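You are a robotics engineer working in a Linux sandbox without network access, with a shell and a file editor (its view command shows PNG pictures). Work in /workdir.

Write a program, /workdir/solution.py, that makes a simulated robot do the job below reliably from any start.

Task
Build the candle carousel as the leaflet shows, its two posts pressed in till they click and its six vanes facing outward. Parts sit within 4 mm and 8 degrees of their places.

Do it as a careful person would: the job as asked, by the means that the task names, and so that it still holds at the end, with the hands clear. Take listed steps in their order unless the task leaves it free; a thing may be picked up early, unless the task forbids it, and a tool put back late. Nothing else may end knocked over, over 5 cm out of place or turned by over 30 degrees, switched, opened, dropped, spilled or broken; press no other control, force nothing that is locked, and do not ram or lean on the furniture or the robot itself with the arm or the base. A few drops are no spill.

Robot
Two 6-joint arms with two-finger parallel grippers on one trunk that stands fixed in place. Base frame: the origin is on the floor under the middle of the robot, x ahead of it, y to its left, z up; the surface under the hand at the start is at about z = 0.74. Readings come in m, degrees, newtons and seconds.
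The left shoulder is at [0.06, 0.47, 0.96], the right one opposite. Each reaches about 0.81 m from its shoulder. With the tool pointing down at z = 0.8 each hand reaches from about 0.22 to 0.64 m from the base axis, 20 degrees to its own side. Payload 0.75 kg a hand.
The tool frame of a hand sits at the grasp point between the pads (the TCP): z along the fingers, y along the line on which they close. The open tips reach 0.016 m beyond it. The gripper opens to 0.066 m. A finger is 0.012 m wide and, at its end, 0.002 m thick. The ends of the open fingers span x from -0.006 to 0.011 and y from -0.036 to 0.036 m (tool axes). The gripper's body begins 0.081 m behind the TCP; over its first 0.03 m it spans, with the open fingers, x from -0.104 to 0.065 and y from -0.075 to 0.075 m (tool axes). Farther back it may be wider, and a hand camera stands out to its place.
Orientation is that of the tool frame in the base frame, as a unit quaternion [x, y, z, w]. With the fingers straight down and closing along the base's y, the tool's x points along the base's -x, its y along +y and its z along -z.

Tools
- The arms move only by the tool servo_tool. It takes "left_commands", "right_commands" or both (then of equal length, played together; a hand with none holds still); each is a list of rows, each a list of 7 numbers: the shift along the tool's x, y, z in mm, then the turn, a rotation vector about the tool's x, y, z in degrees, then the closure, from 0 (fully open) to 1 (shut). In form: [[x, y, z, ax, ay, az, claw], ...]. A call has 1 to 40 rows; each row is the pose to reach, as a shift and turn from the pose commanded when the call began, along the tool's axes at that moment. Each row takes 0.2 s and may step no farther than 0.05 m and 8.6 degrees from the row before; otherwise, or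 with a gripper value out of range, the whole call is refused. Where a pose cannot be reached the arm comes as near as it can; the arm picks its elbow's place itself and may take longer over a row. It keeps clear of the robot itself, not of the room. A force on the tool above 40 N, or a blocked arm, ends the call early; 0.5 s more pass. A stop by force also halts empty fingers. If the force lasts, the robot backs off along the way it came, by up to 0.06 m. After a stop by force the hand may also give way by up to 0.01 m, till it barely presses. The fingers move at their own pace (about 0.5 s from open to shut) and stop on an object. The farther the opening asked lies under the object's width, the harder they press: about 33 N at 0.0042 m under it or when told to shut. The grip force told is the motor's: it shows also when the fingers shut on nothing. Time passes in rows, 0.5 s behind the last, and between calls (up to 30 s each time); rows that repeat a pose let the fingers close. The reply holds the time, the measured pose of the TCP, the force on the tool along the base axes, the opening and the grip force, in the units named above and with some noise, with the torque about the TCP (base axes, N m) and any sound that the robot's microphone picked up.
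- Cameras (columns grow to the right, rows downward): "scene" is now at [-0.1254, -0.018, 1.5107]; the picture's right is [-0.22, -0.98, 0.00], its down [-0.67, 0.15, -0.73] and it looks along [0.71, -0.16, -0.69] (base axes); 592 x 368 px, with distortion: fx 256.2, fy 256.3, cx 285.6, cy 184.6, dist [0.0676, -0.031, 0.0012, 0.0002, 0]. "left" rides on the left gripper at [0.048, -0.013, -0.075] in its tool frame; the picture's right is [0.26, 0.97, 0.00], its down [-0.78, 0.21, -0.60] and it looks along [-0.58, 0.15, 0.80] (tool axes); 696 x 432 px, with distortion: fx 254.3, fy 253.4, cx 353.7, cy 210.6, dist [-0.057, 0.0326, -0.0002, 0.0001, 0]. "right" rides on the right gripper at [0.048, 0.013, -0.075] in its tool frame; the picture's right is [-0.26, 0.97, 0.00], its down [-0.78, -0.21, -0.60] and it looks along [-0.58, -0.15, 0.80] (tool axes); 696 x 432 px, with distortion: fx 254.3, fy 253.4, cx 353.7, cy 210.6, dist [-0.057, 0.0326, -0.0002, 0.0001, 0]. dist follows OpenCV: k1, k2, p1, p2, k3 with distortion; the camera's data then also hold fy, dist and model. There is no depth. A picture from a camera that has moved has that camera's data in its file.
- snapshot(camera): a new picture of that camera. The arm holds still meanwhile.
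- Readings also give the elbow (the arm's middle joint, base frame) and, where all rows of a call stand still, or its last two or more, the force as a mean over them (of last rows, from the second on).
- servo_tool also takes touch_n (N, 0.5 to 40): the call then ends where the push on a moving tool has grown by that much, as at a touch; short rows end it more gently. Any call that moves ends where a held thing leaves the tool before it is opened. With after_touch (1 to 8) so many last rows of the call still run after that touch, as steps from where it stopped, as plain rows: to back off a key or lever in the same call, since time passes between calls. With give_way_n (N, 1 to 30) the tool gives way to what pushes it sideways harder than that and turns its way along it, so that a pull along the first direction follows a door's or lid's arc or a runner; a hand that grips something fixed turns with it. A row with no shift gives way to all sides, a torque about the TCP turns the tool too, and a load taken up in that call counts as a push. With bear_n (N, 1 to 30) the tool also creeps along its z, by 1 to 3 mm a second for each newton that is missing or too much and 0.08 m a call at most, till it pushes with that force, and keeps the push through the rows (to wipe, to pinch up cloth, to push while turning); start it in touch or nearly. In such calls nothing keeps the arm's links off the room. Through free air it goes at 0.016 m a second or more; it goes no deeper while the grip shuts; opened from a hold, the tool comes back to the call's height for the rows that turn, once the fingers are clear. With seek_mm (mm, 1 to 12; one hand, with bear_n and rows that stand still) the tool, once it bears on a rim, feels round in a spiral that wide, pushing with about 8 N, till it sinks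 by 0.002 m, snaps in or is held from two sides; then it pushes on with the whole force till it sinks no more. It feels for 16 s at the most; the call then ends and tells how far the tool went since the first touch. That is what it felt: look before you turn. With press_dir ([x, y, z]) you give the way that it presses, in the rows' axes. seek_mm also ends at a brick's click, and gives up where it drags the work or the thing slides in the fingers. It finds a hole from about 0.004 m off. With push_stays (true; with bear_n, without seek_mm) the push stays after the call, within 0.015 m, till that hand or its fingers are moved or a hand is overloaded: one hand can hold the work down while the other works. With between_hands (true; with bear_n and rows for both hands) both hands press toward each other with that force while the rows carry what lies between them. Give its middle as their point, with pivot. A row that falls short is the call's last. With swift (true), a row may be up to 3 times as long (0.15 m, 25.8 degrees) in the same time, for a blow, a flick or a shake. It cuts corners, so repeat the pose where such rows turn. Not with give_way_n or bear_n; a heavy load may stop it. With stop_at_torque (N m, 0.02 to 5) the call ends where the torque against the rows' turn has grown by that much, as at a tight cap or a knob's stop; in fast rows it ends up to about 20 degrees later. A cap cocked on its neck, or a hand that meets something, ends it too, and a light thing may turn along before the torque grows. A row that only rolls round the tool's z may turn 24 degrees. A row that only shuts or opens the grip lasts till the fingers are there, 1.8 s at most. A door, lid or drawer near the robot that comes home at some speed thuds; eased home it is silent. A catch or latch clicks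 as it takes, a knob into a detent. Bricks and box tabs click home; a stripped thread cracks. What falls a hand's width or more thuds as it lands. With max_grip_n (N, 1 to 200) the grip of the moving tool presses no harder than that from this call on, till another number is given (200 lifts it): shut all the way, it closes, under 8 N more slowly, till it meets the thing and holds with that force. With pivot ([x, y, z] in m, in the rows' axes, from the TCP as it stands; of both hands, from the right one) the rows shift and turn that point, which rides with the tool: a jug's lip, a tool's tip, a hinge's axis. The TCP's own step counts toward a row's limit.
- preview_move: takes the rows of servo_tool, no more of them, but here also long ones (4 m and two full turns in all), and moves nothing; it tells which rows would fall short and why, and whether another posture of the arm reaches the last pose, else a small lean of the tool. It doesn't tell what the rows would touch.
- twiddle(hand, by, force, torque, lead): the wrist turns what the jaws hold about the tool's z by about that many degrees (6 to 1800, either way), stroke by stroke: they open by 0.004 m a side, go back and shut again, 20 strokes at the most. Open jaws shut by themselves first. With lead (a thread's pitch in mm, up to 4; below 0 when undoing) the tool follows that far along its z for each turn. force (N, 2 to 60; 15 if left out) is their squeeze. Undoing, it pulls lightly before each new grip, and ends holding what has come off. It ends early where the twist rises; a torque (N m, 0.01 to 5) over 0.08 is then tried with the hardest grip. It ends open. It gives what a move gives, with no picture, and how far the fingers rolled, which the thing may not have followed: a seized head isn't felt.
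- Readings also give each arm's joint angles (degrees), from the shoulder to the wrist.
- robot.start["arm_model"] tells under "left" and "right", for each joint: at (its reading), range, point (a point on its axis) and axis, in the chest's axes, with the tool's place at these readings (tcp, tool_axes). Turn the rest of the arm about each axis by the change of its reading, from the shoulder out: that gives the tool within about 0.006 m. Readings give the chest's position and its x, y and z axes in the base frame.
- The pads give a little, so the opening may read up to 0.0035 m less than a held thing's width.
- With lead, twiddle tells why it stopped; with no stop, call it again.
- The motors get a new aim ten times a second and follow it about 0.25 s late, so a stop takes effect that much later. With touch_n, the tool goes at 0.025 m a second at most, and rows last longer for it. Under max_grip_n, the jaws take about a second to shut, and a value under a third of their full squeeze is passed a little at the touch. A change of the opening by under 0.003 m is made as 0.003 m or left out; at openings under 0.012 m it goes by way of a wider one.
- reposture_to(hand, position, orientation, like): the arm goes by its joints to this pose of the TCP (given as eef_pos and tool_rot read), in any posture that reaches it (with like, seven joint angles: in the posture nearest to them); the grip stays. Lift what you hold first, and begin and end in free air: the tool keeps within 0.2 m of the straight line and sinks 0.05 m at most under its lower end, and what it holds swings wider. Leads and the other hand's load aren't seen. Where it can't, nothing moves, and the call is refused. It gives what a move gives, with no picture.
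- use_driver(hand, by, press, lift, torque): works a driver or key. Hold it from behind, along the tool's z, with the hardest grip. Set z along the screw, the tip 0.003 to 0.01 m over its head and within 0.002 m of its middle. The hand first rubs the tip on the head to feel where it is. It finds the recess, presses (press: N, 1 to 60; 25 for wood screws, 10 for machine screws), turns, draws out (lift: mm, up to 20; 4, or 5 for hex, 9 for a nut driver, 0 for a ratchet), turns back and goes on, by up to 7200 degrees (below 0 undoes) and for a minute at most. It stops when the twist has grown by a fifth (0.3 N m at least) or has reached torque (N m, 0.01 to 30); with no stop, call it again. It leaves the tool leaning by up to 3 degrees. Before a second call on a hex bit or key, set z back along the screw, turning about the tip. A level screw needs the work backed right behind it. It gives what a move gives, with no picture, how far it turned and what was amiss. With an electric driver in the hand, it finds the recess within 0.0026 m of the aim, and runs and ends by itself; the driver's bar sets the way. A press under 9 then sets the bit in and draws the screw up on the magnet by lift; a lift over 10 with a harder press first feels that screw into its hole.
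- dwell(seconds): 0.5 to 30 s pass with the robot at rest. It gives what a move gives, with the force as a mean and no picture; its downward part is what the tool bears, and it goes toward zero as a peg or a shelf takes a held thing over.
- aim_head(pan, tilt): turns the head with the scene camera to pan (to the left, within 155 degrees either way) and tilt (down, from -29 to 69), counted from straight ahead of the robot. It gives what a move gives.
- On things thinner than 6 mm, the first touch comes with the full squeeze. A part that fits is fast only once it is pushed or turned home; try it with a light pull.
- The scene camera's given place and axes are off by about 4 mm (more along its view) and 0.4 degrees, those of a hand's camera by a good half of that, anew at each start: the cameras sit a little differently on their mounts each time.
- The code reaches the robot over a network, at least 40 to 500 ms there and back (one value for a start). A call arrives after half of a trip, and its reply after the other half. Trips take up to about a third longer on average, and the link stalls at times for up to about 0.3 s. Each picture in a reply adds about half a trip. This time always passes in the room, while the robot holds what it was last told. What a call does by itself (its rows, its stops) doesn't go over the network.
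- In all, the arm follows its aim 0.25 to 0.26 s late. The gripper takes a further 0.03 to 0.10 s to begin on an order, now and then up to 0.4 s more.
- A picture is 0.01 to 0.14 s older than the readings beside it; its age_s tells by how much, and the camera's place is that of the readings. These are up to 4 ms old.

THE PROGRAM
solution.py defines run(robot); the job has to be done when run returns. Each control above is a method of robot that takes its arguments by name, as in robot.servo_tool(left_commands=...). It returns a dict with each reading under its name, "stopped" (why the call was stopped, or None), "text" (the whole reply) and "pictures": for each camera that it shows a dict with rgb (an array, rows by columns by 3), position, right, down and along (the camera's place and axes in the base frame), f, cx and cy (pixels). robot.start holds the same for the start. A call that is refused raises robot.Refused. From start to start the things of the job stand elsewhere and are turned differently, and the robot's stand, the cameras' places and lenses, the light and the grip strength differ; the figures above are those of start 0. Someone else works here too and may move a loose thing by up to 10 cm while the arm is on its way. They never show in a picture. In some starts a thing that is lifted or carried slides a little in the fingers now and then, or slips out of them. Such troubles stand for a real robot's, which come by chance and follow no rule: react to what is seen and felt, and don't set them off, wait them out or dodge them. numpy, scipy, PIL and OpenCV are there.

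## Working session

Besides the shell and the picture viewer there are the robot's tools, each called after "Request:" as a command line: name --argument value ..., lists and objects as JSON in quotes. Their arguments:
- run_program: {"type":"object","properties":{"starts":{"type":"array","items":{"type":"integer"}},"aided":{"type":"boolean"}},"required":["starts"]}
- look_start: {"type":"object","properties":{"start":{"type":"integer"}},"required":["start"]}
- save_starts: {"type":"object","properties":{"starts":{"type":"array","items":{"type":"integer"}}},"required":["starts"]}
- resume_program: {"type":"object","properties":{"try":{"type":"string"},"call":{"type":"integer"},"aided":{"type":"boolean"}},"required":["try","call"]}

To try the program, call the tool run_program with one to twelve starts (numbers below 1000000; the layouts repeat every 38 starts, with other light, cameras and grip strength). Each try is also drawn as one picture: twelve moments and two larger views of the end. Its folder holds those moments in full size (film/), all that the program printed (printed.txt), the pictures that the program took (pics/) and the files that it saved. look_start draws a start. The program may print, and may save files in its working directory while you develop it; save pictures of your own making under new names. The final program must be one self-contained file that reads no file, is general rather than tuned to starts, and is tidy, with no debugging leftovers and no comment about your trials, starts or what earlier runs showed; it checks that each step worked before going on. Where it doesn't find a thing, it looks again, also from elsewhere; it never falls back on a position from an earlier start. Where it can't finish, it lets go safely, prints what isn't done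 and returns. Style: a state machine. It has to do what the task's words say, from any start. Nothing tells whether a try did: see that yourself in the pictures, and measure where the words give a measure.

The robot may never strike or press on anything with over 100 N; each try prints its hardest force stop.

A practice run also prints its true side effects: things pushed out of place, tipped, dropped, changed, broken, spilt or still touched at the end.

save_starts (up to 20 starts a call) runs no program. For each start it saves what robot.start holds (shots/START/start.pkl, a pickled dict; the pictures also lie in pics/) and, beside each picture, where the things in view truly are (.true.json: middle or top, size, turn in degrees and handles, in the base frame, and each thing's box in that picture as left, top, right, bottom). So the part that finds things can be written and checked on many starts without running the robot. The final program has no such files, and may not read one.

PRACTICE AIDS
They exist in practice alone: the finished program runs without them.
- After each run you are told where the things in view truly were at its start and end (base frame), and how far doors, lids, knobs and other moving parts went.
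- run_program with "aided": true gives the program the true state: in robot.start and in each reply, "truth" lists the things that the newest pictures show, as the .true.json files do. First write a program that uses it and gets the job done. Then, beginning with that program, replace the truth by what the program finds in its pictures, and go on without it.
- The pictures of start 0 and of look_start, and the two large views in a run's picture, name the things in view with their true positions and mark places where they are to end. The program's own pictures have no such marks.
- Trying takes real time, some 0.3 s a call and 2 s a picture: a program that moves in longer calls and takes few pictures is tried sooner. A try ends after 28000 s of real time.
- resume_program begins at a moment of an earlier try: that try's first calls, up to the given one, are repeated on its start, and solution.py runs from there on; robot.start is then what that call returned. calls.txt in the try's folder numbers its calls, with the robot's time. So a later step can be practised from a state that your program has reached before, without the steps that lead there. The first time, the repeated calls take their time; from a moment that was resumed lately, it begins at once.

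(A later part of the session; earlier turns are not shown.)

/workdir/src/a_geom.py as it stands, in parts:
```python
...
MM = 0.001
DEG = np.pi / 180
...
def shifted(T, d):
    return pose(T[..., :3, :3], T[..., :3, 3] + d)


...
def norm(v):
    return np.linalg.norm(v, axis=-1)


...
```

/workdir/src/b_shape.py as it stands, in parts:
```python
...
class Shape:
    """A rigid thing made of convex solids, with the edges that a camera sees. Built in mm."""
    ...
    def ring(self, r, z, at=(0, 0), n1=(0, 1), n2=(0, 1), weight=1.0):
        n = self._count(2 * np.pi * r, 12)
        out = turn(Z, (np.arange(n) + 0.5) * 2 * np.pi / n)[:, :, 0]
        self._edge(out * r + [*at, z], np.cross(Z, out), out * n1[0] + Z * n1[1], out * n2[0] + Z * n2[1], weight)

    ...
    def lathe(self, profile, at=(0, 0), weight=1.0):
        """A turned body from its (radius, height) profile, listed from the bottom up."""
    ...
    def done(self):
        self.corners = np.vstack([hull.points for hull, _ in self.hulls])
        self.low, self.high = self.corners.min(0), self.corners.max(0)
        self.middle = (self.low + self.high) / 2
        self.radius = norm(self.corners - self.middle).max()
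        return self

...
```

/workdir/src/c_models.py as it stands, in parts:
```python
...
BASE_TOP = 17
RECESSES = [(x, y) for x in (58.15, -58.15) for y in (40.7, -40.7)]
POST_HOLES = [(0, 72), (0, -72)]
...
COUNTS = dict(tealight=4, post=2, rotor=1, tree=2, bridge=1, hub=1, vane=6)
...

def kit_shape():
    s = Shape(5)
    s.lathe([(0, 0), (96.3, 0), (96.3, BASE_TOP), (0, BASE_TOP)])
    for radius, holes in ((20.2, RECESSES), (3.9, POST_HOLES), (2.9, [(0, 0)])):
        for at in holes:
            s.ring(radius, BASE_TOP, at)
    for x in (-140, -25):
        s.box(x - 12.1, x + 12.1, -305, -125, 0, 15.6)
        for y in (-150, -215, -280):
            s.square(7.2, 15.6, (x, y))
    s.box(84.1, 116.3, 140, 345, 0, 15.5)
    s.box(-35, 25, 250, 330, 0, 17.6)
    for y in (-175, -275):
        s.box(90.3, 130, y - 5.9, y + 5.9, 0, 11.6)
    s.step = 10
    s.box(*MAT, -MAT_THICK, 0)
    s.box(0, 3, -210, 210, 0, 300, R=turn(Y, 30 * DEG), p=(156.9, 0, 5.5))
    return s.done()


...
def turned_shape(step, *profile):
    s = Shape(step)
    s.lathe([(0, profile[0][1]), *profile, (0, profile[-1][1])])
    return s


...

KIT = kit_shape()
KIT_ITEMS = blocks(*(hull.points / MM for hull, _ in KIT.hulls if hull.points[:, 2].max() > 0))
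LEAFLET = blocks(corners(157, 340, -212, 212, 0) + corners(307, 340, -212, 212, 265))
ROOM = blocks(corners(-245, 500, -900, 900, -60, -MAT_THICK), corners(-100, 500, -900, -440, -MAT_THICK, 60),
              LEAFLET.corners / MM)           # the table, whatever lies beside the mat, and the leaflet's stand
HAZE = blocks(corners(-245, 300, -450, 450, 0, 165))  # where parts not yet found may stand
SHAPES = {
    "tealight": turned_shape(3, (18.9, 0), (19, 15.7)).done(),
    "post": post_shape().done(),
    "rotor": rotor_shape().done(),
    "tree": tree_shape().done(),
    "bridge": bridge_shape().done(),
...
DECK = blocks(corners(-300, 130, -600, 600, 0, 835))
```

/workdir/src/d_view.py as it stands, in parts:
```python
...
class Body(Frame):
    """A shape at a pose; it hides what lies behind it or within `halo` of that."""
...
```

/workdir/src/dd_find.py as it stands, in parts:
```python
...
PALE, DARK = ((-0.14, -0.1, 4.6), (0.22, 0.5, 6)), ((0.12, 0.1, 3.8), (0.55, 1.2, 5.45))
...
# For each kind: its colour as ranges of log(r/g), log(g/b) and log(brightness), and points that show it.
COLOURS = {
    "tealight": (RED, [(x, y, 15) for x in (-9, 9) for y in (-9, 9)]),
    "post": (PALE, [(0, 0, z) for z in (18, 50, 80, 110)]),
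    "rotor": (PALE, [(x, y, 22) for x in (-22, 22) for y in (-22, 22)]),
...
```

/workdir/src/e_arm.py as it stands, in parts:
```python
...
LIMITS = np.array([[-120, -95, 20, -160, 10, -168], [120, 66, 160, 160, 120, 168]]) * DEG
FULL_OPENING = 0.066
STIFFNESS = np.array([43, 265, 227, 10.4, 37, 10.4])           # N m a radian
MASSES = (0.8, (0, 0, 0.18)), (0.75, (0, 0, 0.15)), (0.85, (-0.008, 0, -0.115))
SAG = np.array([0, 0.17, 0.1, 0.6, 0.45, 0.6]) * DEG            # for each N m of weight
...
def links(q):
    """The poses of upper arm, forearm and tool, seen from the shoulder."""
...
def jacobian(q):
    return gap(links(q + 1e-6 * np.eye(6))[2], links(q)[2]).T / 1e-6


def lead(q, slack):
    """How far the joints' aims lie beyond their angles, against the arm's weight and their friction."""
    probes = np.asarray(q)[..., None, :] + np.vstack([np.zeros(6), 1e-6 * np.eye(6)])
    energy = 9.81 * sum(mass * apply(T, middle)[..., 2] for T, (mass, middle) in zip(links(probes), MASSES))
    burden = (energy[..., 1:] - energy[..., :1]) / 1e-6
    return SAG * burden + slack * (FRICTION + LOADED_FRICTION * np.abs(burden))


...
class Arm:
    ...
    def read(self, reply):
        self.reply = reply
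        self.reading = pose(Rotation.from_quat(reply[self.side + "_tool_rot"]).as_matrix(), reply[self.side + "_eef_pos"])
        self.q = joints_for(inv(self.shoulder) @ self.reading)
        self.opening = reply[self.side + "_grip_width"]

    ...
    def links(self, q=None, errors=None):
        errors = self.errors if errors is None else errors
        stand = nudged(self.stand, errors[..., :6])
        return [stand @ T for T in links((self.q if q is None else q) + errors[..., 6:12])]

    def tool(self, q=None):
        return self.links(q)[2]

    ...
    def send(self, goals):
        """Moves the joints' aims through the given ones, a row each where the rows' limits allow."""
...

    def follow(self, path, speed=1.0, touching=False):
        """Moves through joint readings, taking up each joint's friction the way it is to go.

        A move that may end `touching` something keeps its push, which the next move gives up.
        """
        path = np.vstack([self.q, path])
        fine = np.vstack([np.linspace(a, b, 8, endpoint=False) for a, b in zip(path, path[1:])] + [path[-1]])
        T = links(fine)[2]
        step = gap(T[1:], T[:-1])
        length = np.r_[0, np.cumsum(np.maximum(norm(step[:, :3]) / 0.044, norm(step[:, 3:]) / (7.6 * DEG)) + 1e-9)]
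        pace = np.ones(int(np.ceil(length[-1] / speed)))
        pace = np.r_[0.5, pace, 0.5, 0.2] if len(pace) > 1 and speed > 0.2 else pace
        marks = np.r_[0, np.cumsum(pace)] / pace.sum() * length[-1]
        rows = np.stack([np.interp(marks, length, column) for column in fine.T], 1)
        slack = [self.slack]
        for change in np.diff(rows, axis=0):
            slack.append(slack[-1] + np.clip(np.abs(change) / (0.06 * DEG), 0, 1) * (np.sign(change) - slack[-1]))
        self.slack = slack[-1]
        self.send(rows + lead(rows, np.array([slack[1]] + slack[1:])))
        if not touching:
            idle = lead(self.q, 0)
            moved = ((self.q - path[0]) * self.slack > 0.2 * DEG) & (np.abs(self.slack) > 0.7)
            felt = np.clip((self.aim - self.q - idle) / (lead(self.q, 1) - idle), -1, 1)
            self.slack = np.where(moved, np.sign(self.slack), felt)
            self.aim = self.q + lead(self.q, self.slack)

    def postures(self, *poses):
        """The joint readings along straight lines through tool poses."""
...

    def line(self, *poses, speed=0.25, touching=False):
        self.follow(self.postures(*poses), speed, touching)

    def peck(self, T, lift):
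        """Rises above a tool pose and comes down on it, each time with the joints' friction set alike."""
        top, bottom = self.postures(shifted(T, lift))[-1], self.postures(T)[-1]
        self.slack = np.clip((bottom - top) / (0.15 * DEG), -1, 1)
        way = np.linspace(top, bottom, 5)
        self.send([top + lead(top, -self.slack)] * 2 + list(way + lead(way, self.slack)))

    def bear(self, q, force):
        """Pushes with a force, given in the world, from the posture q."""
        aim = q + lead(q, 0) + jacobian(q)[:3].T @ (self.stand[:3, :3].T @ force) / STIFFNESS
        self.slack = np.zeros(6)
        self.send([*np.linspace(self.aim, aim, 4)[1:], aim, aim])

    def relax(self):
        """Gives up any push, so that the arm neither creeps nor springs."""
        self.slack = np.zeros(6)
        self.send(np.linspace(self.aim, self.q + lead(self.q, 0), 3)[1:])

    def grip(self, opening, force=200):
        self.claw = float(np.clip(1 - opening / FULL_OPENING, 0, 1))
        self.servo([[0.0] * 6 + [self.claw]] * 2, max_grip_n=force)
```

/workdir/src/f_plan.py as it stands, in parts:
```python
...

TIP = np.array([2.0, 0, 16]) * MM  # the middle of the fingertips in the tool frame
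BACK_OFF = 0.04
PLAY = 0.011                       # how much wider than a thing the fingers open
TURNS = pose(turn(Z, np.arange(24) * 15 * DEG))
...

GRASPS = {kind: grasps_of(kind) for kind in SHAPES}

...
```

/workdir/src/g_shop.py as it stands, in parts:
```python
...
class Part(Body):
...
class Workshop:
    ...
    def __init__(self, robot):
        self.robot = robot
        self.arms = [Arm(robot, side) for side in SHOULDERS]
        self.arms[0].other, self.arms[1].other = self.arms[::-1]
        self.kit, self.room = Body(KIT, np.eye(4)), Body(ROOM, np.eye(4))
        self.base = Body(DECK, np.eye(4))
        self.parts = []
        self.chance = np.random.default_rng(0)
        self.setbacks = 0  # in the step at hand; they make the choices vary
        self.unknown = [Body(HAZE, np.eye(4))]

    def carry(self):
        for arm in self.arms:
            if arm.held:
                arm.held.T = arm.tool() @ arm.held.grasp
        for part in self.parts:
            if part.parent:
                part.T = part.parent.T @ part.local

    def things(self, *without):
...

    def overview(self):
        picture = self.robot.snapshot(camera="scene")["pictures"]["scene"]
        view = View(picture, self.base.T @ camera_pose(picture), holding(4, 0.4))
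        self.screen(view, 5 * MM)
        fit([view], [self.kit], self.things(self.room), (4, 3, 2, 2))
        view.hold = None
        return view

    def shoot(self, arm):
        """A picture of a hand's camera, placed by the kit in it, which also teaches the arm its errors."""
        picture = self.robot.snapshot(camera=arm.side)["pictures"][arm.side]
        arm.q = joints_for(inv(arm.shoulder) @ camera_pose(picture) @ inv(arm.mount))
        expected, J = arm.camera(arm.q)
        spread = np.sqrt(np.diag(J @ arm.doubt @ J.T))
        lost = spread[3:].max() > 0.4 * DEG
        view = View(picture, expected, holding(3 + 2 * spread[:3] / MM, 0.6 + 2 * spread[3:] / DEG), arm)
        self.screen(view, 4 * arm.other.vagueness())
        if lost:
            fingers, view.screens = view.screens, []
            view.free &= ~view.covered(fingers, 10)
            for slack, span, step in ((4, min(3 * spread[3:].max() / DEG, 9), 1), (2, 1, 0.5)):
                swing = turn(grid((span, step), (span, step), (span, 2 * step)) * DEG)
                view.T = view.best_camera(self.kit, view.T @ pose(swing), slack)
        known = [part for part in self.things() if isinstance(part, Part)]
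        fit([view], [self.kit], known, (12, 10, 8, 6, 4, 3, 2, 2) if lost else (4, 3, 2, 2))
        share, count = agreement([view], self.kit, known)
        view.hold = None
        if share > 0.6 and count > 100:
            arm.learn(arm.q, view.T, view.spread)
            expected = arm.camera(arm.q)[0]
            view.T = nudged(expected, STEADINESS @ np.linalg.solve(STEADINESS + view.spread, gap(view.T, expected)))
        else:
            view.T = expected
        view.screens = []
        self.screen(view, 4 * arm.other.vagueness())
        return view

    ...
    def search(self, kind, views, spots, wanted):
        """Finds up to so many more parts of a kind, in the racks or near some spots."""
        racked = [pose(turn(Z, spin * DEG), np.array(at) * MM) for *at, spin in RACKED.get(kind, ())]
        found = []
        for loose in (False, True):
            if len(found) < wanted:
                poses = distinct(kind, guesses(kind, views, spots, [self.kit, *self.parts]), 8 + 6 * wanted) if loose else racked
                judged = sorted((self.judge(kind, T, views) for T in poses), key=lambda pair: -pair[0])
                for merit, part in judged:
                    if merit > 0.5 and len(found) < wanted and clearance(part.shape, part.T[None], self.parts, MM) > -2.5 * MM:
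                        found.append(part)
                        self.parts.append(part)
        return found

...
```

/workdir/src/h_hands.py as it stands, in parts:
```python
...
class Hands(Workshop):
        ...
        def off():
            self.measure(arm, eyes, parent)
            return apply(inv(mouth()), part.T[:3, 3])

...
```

```bash
cd /workdir; sed -n '/== fetch n=124/,$p' runs/020_start3/printed.txt | cut -c1-150 | grep -v '^==' | head -150
```

```text
fetch tealight right [  inf  0.89 40.04  0.82] [-157.03  274.4     0.3 ] [-0.33  0.09  9.06] [-0.33  0.09 -0.94] [-0.01  0.34 -0.94]
  sees tealight [-2.21  0.2   0.54  0.19 -0.23 -0.  ] 0.14 56
fetch: a tealight is not where it was
fetch tealight right [ inf 1.15] [62.04 42.63 11.47] [ 0.04 -0.17  9.02] [ 0.04 -0.17 -0.98] [ 0.14  0.05 -0.99]
  sees tealight [-0.16  0.44 -0.01  0.8  -0.57  0.01] 0.87 34
  at 0.012 [-1.69 -1.19 -3.13 -0.08  0.75 -0.08]
  at 0.012 [-1.67 -1.82 -3.96 -0.18  0.12  0.14]
  at 0.012 [-3.05  0.15 -2.56 -0.41  0.06  0.23]
  at 0.012 [ 0.22 -1.38  0.54 -0.17  0.13  0.14]
  at 0 [ 0.52  1.26  2.04  0.32  0.13 -0.15]
  sees tealight [ 0.63  0.34 -0.3   0.34 -0.72  0.02] 0.81 35
  closed 0.036 [ 1.01  0.17  1.85 -0.22  0.68 -0.08]
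  holds 0.78 0.036 [ 0.5  -1.25 10.61] [ 0.05 -0.17 -0.98]
deliver 0.020 inf
  above right [ 0.03  0.   -0.09 -0.02 -0.05  0.  ] 0.780
  peck 0 3.000 [-1.04  0.86  2.39] bias [0. 0. 0.] [ 0.03 -0.05 -0.06  0.02  0.48 -0.01] 0.800 [-1.4, -1.1, 2.2] 
  peck 1 3.000 [ 0.06 -0.7   3.46] bias [ 0.73 -0.61  0.36] [-0.12  0.    0.12 -0.06 -0.17  0.01] 0.820 [1.9, 1.4, 1.8] 
  peck 2 -3.500 [ 0.35 -0.15 -1.93] bias [ 0.69 -0.11  0.09] [ 0.6  -0.06  0.17 -0.09  2.19  0.02] 0.820 [-2.6, -1.5, 4.7] 
    coax [ 0.08 -1.57 -2.2 ] [ 0.63 -0.1  -0.27 -0.12  2.86  0.04] 0.870 [10.2, 8.2, -1.2]
    coax [-0.15 -2.67 -1.63] [ 0.12  0.04 -0.21 -0.14  0.69  0.04] 0.800 [10.4, 9.1, -0.8]
  peck 3 -3.500 [ 0.53 -0.25 -1.02] bias [ 0.55 -0.06  0.09] [ 0.08  0.01 -0.26  0.04  1.75 -0.02] 0.730 [-0.9, -1.1, 4.8] 
    coax [ 0.09 -1.15 -1.4 ] [ 0.96 -0.07 -0.59 -0.18  2.76  0.08] 0.860 [8.6, 6.9, -0.4]
    coax [-0.27 -2.39 -1.25] [ 0.29  0.02 -0.44 -0.17  0.51  0.07] 0.860 [8.8, 6.4, -1.0]
  peck 4 -3.500 [-0.87 -0.45 -1.29] bias [0.34 0.04 0.09] [ 0.61  0.08 -0.5  -0.27  2.96  0.12] 0.860 [-1.1, -0.8, 4.0] 
    coax [-0.33 -2.5  -1.73] [ 0.36  0.01 -0.48 -0.12  1.24  0.06] 0.860 [8.4, 6.2, -2.1]
    coax [-0.71 -1.86 -1.03] [ 0.07  0.04 -0.14 -0.09  0.13  0.05] 0.860 [9.5, 7.1, -2.6]
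  peck 5 -3.500 [-1.23 -1.43 -1.02] bias [0.69 0.22 0.09] [ 0.05  0.02 -0.1  -0.05  0.08  0.03] 0.850 [0.2, 0.5, 3.6] 
    coax [-0.65 -1.05 -4.32] [ 0.1  -0.04 -0.11  0.07  0.75 -0.04] 0.860 [2.4, 1.8, 3.2]
  push [-0.76 -1.4  -0.97] [-0.27 -0.2  -0.11] [ 0.   -0.01 -0.14 -0.04  0.04  0.01] 0.860 [1.5, 0.5, 5.9]
  rests [-0.28  0.54 -0.41  0.09 -0.25  0.  ] 0.87 35 [60.24 41.59 11.4 ] [-0.74  0.13 57.29]
  seated [-0.27 -2.25 -1.6  -0.58  0.48 -0.07]
fetch tealight right [40.04  1.47] [-60.   264.41  -0.38] [0.13 0.48 9.13] [ 0.13  0.48 -0.87] [ 0.44  0.24 -0.87]
  sees tealight [ 0.06 -0.51  1.69  1.17 -1.1   0.01] 0.87 40
  at 0.012 [-0.31 -0.49 -1.22 -0.11  0.02  0.12]
  at 0 [-0.61  0.86  0.74 -0.03  0.18  0.17]
  sees tealight [ 0.09 -0.17 -0.14 -0.2   0.27 -0.  ] 0.88 40
  closed 0.036 [ 0.83  0.96  1.13  0.29 -0.55  0.15]
  holds 0.82 0.036 [ 0.61  1.74 10.38] [ 0.13  0.49 -0.86]
deliver 0.071 inf
  above right [-0.61 -0.03  1.72 -0.13 -1.09 -0.08] 0.700
  peck 0 3.000 [-0.47  2.42  2.57] bias [0. 0. 0.] [-0.39  0.01  0.65 -0.05  0.01 -0.03] 0.840 [-3.4, -2.2, 2.1] 
  peck 1 3.000 [-0.71  0.12  3.03] bias [ 0.33 -1.7   0.26] [-0.03 -0.12  0.81  0.03  0.11  0.  ] 0.840 [-3.2, -2.5, 1.5] 
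  peck 2 -3.500 [-0.42 -0.74 -2.1 ] bias [ 0.83 -1.78  0.24] [-0.1  -0.01  0.13 -0.02  0.31 -0.01] 0.840 [-1.9, -0.7, 2.2] 
    coax [-0.65  0.31 -4.82] [-0.24  0.09  0.09 -0.07  0.23 -0.03] 0.870 [11.2, 9.9, -2.3]
  push [-0.56  0.43 -0.82] [-0.4   0.33  0.03] [-0.04  0.    0.11 -0.02  0.3  -0.01] 0.870 [12.3, 8.5, -2.5]
  rests [-0.07  0.02 -0.56 -0.27  0.55 -0.  ] 0.84 30 [-58.13 -41.62  11.84] [ 0.72  0.62 57.29]
  seated [-0.48  0.79 -1.16  0.9  -0.32  0.16]
fetch post left [0.42  inf 0.65  inf] [101.15 270.14   3.32] [  3.73  -1.   100.4 ] [ 0.62 -0.17 -0.77] [ 0.63 -0.16 -0.76]
  sees post [ 0.06  0.    0.51 -0.35 -0.29 -0.  ] 0.73 110
  at 0.012 [-1.25 -2.25 -0.85  0.31  0.03  0.04]
  at 0.012 [ 1.01 -0.85 -2.47 -0.41  0.02  0.01]
  at 0 [-0.94  0.92  2.41 -0.3   0.01  0.06]
  at 0 [ 0.66 -0.2   0.62  0.49 -0.21 -0.12]
  sees post [-0.01  0.42  0.28 -0.   -0.17 -0.  ] 0.76 101
  closed 0.014 [ 0.35 -1.28  0.59  0.42  0.44 -0.03]
  holds 0.75 0.014 [  4.36  -1.42 100.5 ] [ 0.61 -0.16 -0.78]
deliver 0.023 inf
  above right [ 0.47 -0.16 -0.08 -0.11  0.3  -0.01] 0.750
  peck 0 3.000 [ 0.12 -1.3   0.23] bias [0. 0. 0.] [-0.08 -0.02  0.06 -0.05  0.04  0.  ] 0.720 [3.9, -5.4, 2.2] 
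  peck 1 3.000 [ 1.84 -1.95  7.84] bias [-0.05  0.52  0.  ] [-0.58  0.31  0.4  -0.11 -0.28  0.1 ] 0.670 [1.5, -2.4, 3.5] 
  peck 2 -3.500 [ 0.27 -0.55 -0.64] bias [-1.34  1.89 -2.9 ] [ 0.2   0.02 -0.03 -0.03  0.05  0.01] 0.730 [1.8, -1.6, 3.2] 
    coax [ 1.26 -0.21 -0.35] [ 1.73  0.17 -1.54 -0.09  1.01  0.08] 0.750 [-10.4, 12.9, 0.6]
  peck 3 -3.500 [ 0.2  -1.03 -0.12] bias [-1.44  2.11 -2.9 ] [-0.21  0.06  0.1  -0.03  0.14  0.02] 0.730 [-0.3, -0.6, 3.6] 
  peck 4 -3.500 [-0.36 -0.31 -0.5 ] bias [-1.53  2.52 -2.9 ] [ 0.51  0.07 -0.19 -0.01  0.13  0.02] 0.730 [2.4, -3.8, 2.7] 
    coax [ 0.97 -1.05 -0.04] [ 0.47  0.04 -0.36 -0.01  0.38  0.01] 0.740 [-9.4, 12.4, 2.5]
  peck 5 -3.500 [ 0.22 -0.73 -0.62] bias [-1.38  2.65 -2.9 ] [ 0.    0.12 -0.38 -0.03  0.21  0.03] 0.750 [2.0, -3.4, 3.9] 
    coax [ 0.8  -0.63 -0.65] [ 0.55 -0.07 -0.26  0.    0.31 -0.02] 0.740 [-7.1, 11.7, 3.9]
    coax [ 1.03 -0.6  -0.37] [ 1.36  0.07 -1.32 -0.08  1.03  0.08] 0.730 [3.0, -1.7, 5.1]
  peck 6 -3.500 [ 2.46 -1.43  0.7 ] bias [-1.47  2.94 -2.9 ] [-1.24 -0.22  1.14  0.12 -0.94 -0.08] 0.740 [1.9, -2.7, 5.3] 
  peck 7 -3.500 [ 0.18  0.32 -0.78] bias [-3.19  3.94 -5.42] [-0.22  0.07  0.01  0.02 -0.01  0.01] 0.730 [1.4, -3.2, 4.0] 
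    coax [ 3.39 -1.71  0.74] [ 0.   -0.1   0.2   0.01 -0.08 -0.03] 0.750 [-6.2, 10.3, 2.2]
  peck 8 -3.500 [ 0.05  0.03 -2.27] bias [-3.26  3.81 -5.42] [-0.61  0.08  0.79 -0.01 -0.46  0.03] 0.740 [2.1, -3.1, 2.9] 
    coax [ 3.07 -2.21  0.72] [-0.17 -0.11 -0.07 -0.01 -0.04 -0.02] 0.740 [-9.5, 13.3, 0.4]
  peck 9 -3.500 [ 0.47  0.84 -0.39] bias [-3.28  3.8  -5.42] [ 0.03  0.13 -0.08 -0.02  0.03  0.04] 0.740 [2.2, -3.0, 4.4] 
  peck 10 -3.500 [ 0.3  -0.14 -5.25] bias [-3.47  3.47 -5.42] [-2.58 -0.3   2.51  0.16 -1.95 -0.1 ] 0.720 [-4.1, 4.6, 1.5] 
  push [ 0.32 -0.29  3.31] [ 0.77  0.14 -0.58] [ 1.31  0.61 -1.46 -0.28  1.01  0.23] 0.740 [-8.3, 10.7, 0.4]
  push [ 0.43 -0.39  1.69] [ 1.08  0.56 -0.32] [ 2.56  0.48 -2.27 -0.17  1.75  0.1 ] 0.730 [9.9, -12.1, 0.0]
  push [ 1.16 -0.55  1.59] [ 0.74  0.45 -0.39] [ 2.56  0.15 -2.29 -0.04  1.66  0.01] 0.720 [9.2, -11.2, 1.0]
  rests [ 0.03 -0.03  0.06 -0.62 -0.38 -0.  ] 0.75 208 [ 0.83 71.18  7.04] [-0.07 -0.12 57.3 ]
  seated [ 1.13 -0.29  1.74  0.14 -0.01 -0.82]
press right 0.133 [ 0.04  0.17 -0.98]
  sees post [ 0.84  0.12  0.09  0.21 -0.27  0.01] 0.79 117
  at 0.012 [ 2.6  -1.15 -1.81 -0.68  0.38  0.08]
  at 0.012 [ 1.52  2.28  4.35  0.56 -0.49 -0.32]
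  at 0.012 [-0.41 -0.57 -2.18  0.11 -0.06  0.15]
  at 0 [ 0.72  0.37  1.02 -0.04  0.    0.15]
  sees post [-0.15 -0.11  0.2  -0.03 -0.    0.  ] 0.80 118
  closed 0.006 [ 1.76  0.74  1.11 -0.   -0.24 -0.34]
  bear 8 [ 1.35  0.32  2.62 -0.05 -0.12 -0.38] [5.7, 6.3, 9.0]
   [317] servo_tool: heard: snap
  bear 16 [ 0.35 -0.29  1.64 -0.19 -0.05 -0.49] [4.0, 4.0, 10.2]
  rests [-0.68 -0.75 -0.99  0.12 -0.16  0.  ] 0.80 117 [ 0.85 70.44  6.34] [-0.51 -0.42 57.29]
fetch post left [4.55  inf] [100.87 320.27   3.72] [ 1.78 -1.03 99.36] [ 0.3  -0.17 -0.94] [ 0.3  -0.17 -0.94]
  sees post [-0.57 -0.04  0.1   0.03  0.18 -0.  ] 0.73 121
  at 0.012 [ 0.01  1.44 -0.26  0.1  -0.26 -0.03]
  at 0 [-0.05 -1.24  0.86  0.23 -0.18 -0.02]
  sees post [-0.24 -0.14  0.42 -0.14 -0.08  0.  ] 0.69 118
  closed 0.014 [ 1.27 -2.1   2.43 -0.06 -0.1  -0.19]
  holds 0.73 0.014 [  3.8   -2.01 101.66] [ 0.3  -0.18 -0.94]
deliver inf 4.483
meet 0.852 [-130.84   36.57   70.07] [-66.34  32.03  76.97  18.51  35.18 -53.74] [36.33 33.33 85.32 40.33 76.46 72.56]
  holds 0.75 0.014 [  3.98  -3.08 101.22] [ 0.3  -0.18 -0.94]
  sees post [ 0.33 -0.87  1.11 -0.35 -0.01 -0.06] 0.76 85
  at 0.012 [-0.66 -0.68  0.58 -0.1  -0.04 -0.05]
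  at 0 [ 0.8   0.57 -0.25 -0.15  0.1  -0.  ]
  sees post [ 0.69 -0.48  0.78 -0.   -0.1   0.04] 0.76 78
  closed 0.014 [-0.28  1.05 -1.81  0.02  0.1   0.16]
  holds 0.71 0.014 [-4.63  4.24 57.75] [-0.61  0.61 -0.51]
deliver 0.667 inf
  above left [ 1.04  0.27  0.69  0.15  0.22 -0.04] 0.750
  peck 0 3.000 [-0.1  -0.08  3.18] bias [0. 0. 0.] [-0.06 -0.08 -0.03 -0.    0.02  0.03] 0.740 [-8.2, -1.3, 2.2] 
  peck 1 -3.500 [1.65 0.46 0.68] bias [ 0.07  0.05 -0.11] [-0.21 -0.43 -0.02  0.08 -0.06  0.23] 0.720 [-8.3, -3.1, 6.3] 
  peck 2 -3.500 [1.07 0.3  0.04] bias [-1.08 -0.27 -2.62] [-0.11 -0.7  -0.41  0.21 -0.45  0.45] 0.740 [-10.8, -3.2, 9.3] 
  peck 3 -3.500 [ 1.06  0.44 -0.02] bias [-1.51 -0.39 -2.62] [-0.05 -0.33 -0.48  0.15 -0.34  0.26] 0.750 [-10.3, -4.4, 9.3] 
  peck 4 -3.500 [ 0.45  0.13 -0.36] bias [-1.94 -0.57 -2.62] [-0.27  0.21  0.02 -0.12 -0.14 -0.2 ] 0.740 [-4.6, -3.7, 8.2] 
  peck 5 -3.500 [ 0.21 -0.69 -4.91] bias [-2.12 -0.62 -2.62] [-0.58  0.4  -0.98 -0.16 -0.98 -0.31] 0.760 [-7.5, -1.2, 2.3] 
  push [ 1.19 -0.09  1.67] [ 0.   -0.08  0.02] [-0.36 -0.48 -0.38 -0.   -0.25  0.19] 0.730 [-11.7, -3.5, 7.3]
  push [1.8  0.28 1.4 ] [-0.14  0.22 -0.29] [ 0.11 -0.84 -0.28  0.07 -0.15  0.43] 0.730 [-4.1, -3.1, 9.7]
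  rests [ 0.84  0.26  0.21  0.62 -0.03  0.02] 0.71 178 [  1.89 -72.16   7.13] [ 0.41 -0.29 57.29]
  seated [ 1.87  0.34  1.83  0.18  0.47 -0.25]
press right 0.000 [ 0.  0. -1.]
  sees post [ 1.38 -0.5   0.17 -0.09 -0.81  0.01] 0.78 91
  at 0.012 [ 0.02  0.31 -1.29 -0.39  0.26  0.1 ]
  at 0 [-0.13  0.14  0.09  0.23  0.18 -0.11]
  sees post [-0.48 -0.03  0.71 -0.08 -0.05  0.  ] 0.77 118
  closed 0.006 [ 0.34 -0.28 -1.41  0.3   0.23 -0.12]
  bear 8 [ 0.32 -1.09  0.18  0.22  0.09 -0.01] [5.0, 3.4, 7.6]
  bear 16 [-0.07 -1.69 -0.    0.08  0.17 -0.01] [0.3, 1.0, 12.8]
   [397] servo_tool: heard: snap
  bear 24 [-0.88 -1.82 -3.18 -0.06  0.26  0.1 ] [5.5, 2.8, 15.7]
  rests [-0.35 -0.55 -0.14  0.04 -0.18  0.  ] 0.81 103 [  2.44 -73.25   7.86] [-0.62 -0.15 57.29]
fetch rotor left [4.06  inf] [ -9.06 359.68  -8.71] [ 5.2 -0.  47. ] [ 0.87 -0.   -0.5 ] [ 0.11  0.58 -0.81]
  sees rotor [ 0.54 -0.36 -0.9   0.04 -0.05  0.19] 0.63 111
  at 0.012 [-0.55  0.06 -1.54  0.15 -0.11 -0.08]
  at 0 [ 0.38 -1.04  0.54 -0.24 -0.14 -0.17]
  sees rotor [-0.35 -0.27  0.52  0.09  1.28  3.17] 0.69 95
  closed 0.013 [-0.04 -0.23 -0.33 -0.17 -1.12 -3.22]
  holds 0.58 0.013 [ 5.37 -0.33 46.47] [ 0.86  0.01 -0.5 ]
deliver inf 3.648
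meet 1.018 [-169.8    56.79   56.2 ] [-72.37  43.25  71.04  39.22  42.16  97.04] [39.74 44.53 62.88 30.93 98.72 62.72]
  holds 0.69 0.013 [ 5.89 -0.34 46.1 ] [ 0.86  0.01 -0.51]
  sees rotor [-1.   -0.29  0.49 -0.58  0.19 -1.03] 0.64 78
  at 0.012 [ 0.61 -0.47  0.2   0.12 -0.16  0.14]
  at 0 [-0.39 -0.2   1.06 -0.02  0.11 -0.06]
  sees rotor [ 0.63 -0.03 -0.19  0.39 -0.32  0.17] 0.63 93
  closed 0.013 [-0.55  0.31  0.64 -0.37  0.43 -0.13]
  holds 0.66 0.013 [-3.18 -0.44 79.9 ] [-0.35 -0.   -0.94]
deliver 0.137 inf
  above left [-0.87 -0.36 -0.08  0.12  0.07  0.01] 0.700
  peck 0 3.000 [ 0.42 -1.06  4.52] bias [0. 0. 0.] [-0.06 -0.13 -0.7   0.2  -0.19 -0.08] 0.740 [3.0, 2.7, 0.9] 
```

```bash
cd /workdir
python - <<'E'
import re
def sub(f,a,b,n=1):
    s=open(f).read(); assert s.count(a)>=1,(f,a); s=s.replace(a,b) if n==0 else s.replace(a,b,n); open(f,'w').write(s)
c='src/c_models.py'
sub(c,'''def kit_shape():
    s = Shape(5)
    s.lathe([(0, 0), (96.3, 0), (96.3, BASE_TOP), (0, BASE_TOP)])
    for radius, holes in ((20.2, RECESSES), (3.9, POST_HOLES), (2.9, [(0, 0)])):
        for at in holes:
            s.ring(radius, BASE_TOP, at)
    for x in''','''def base_shape():
    s = turned_shape(5, (96.3, 0), (96.3, BASE_TOP))
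    for radius, holes in ((20.2, RECESSES), (3.9, POST_HOLES), (2.9, [(0, 0)])):
        for at in holes:
            s.ring(radius, BASE_TOP, at)
    return s


def bench_shape(s):
    """Adds the racks, the mat and the leaflet to a shape."""
    for x in''')
sub(c,'KIT = kit_shape()\n','KIT, BENCH = bench_shape(base_shape()), bench_shape(Shape(5))\n')
sub(c,'SHAPES = {\n','SHAPES = {\n    "base": base_shape().done(),\n')
sub('src/dd_find.py','COLOURS = {\n','COLOURS = {\n    "base": (DARK, [(x, y, 17) for x in (-25, 25) for y in (-50, 0, 50)]),\n')
sub('src/f_plan.py','for kind in SHAPES}','for kind in COUNTS}')
e='src/e_arm.py'
sub(e,'STIFFNESS = np.array([43, 265, 227, 10.4, 37, 10.4])           # N m a radian','STIFFNESS = np.array([140, 280, 400, 85, 130, 85])              # N m a radian')
s=open(e).read(); i=s.index('    def peck(self'); j=s.index('    def relax(self')
s=s[:i]+'''    def peck(self, T, lift):
        """Rises above a tool pose and comes down on it, each time with the joints' friction set alike."""
        top, bottom = self.postures(shifted(T, lift))[-1], self.postures(T)[-1]
        slack = np.where(bottom > top, 1, -1)
        run_up = top - slack * np.maximum(0.2 * DEG - np.abs(bottom - top) / 2, 0)
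        way = np.linspace(top, bottom, 5)[[0, 0, 1, 2, 3, 4]]
        self.send([run_up + lead(top, -slack)] * 2 + list(way + lead(way, slack)))
        self.relax()

    def sink(self, shift, bias=np.zeros(3), force=np.zeros(3)):
        """Moves on slowly from where the tool is, with a push behind it; `bias` is what the aim has to be off."""
        start, end, biased = self.q, *(self.postures(shifted(self.tool(), d))[-1] for d in (shift, bias))
        slack = np.clip((end - start) / (0.04 * DEG * norm(shift) / (2 * MM)), -1, 1)
        way = np.linspace(start, end, 2 + int(norm(shift) / (2.5 * MM)))
        extra = (biased - start) * np.abs(slack) + self.torques(force) / STIFFNESS
        self.send(way + lead(way, slack) + extra)
        self.relax()

    def torques(self, force):
        """What the joints have to give for the fingertips to push with a force in the world."""
        force, q = self.stand[:3, :3].T @ force, self.q + self.errors[6:12]
        return jacobian(q).T @ np.r_[force, np.cross(links(q)[2][:3, :3] @ TIP, force)]

    def bear(self, force):
        """Changes the aims, by what the motors tell of their effort, so that they push with a force."""
        felt = self.reply.get(self.side + "_mean force", self.reply[self.side + "_contact_force"])
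        given = -jacobian(self.q).T @ np.r_[felt, self.reply[self.side + "_wrist_torque"]]
        aim = self.aim + 0.8 * (self.torques(force) - given) / STIFFNESS
        self.slack = np.zeros(6)
        self.send([(self.aim + aim) / 2] + [aim] * 4)

'''+s[j:]
s=s.replace('''FULL_OPENING = 0.066
''','''FULL_OPENING = 0.066
TIP = np.array([2.0, 0, 16]) * MM                               # the middle of the fingertips in the tool frame
''')
s=s.replace('''    def follow(self, path, speed=1.0, touching=False):
        """Moves through joint readings, taking up each joint's friction the way it is to go.

        A move that may end `touching` something keeps its push, which the next move gives up.
        """
''','''    def follow(self, path, speed=1.0):
        """Moves through joint readings, taking up each joint's friction the way it is to go."""
''')
s=s.replace('''        if not touching:
            idle = lead(self.q, 0)
            moved = ((self.q - path[0]) * self.slack > 0.2 * DEG) & (np.abs(self.slack) > 0.7)
            felt = np.clip((self.aim - self.q - idle) / (lead(self.q, 1) - idle), -1, 1)
            self.slack = np.where(moved, np.sign(self.slack), felt)
            self.aim = self.q + lead(self.q, self.slack)
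''','''        idle = lead(self.q, 0)
        moved = ((self.q - path[0]) * self.slack > 0.2 * DEG) & (np.abs(self.slack) > 0.7)
        felt = np.clip((self.aim - self.q - idle) / (lead(self.q, 1) - idle), -1, 1)
        self.slack = np.where(moved, np.sign(self.slack), felt)
        self.aim = self.q + lead(self.q, self.slack)
''')
s=s.replace('''speed=0.25, touching=False):
        self.follow(self.postures(*poses), speed, touching)''','''speed=0.25):
        self.follow(self.postures(*poses), speed)''')
open(e,'w').write(s)
sub('src/f_plan.py','TIP = np.array([2.0, 0, 16]) * MM  # the middle of the fingertips in the tool frame\n','')
sub('src/f_plan.py','PLAY = 0.011                       # how','PLAY = 0.011  # how')
g='src/g_shop.py'
sub(g,'self.base','self.deck',0); sub('src/h_hands.py','self.base','self.deck',0)
sub(g,'''        self.deck = Body(DECK, np.eye(4))
''','''        self.deck, self.base = Body(DECK, np.eye(4)), Part("base", np.eye(4))
''')
sub(g,'''        for part in self.parts:
            if part.parent:
                part.T = part.parent.T @ part.local
''','''        for part in sorted((part for part in self.parts if part.parent), key=lambda part: part.seat.number):
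            part.T = part.parent.T @ part.local
''')
sub(g,'return [self.kit, self.room, self.deck] + [part for part in self.parts if part not in without]','return [self.kit, self.room, self.deck] + [part for part in (self.base, *self.parts) if part not in without]')
sub(g,'[self.kit, *self.parts]), 8','[self.kit, self.base, *self.parts]), 8')
sub(g,'self.kit, self.room = Body(KIT, np.eye(4)), Body(ROOM, np.eye(4))','self.kit, self.room = Body(KIT, np.eye(4)), Body(ROOM, np.eye(4))  # the kit holds the base till that may shift')
s=open(g).read(); i=s.index('    def overview(self'); j=s.index('    def shoot(self'); s=s[:i]+s[j:]; open(g,'w').write(s)
E
grep -n "hides" src/d_view.py src/b_shape.py | head
```

```text
src/d_view.py:14:    """A shape at a pose; it hides what lies behind it or within `halo` of that."""
src/d_view.py:124:            clear[clear] = ~other.shape.hides(apply(back, P[clear]), apply(back, self.T[:3, 3]), other.halo)
src/b_shape.py:131:    def hides(self, P, eye, grow=-0.3 * MM):
src/b_shape.py:132:        """Which points this shape hides from the eye (both in its own frame)."""
```

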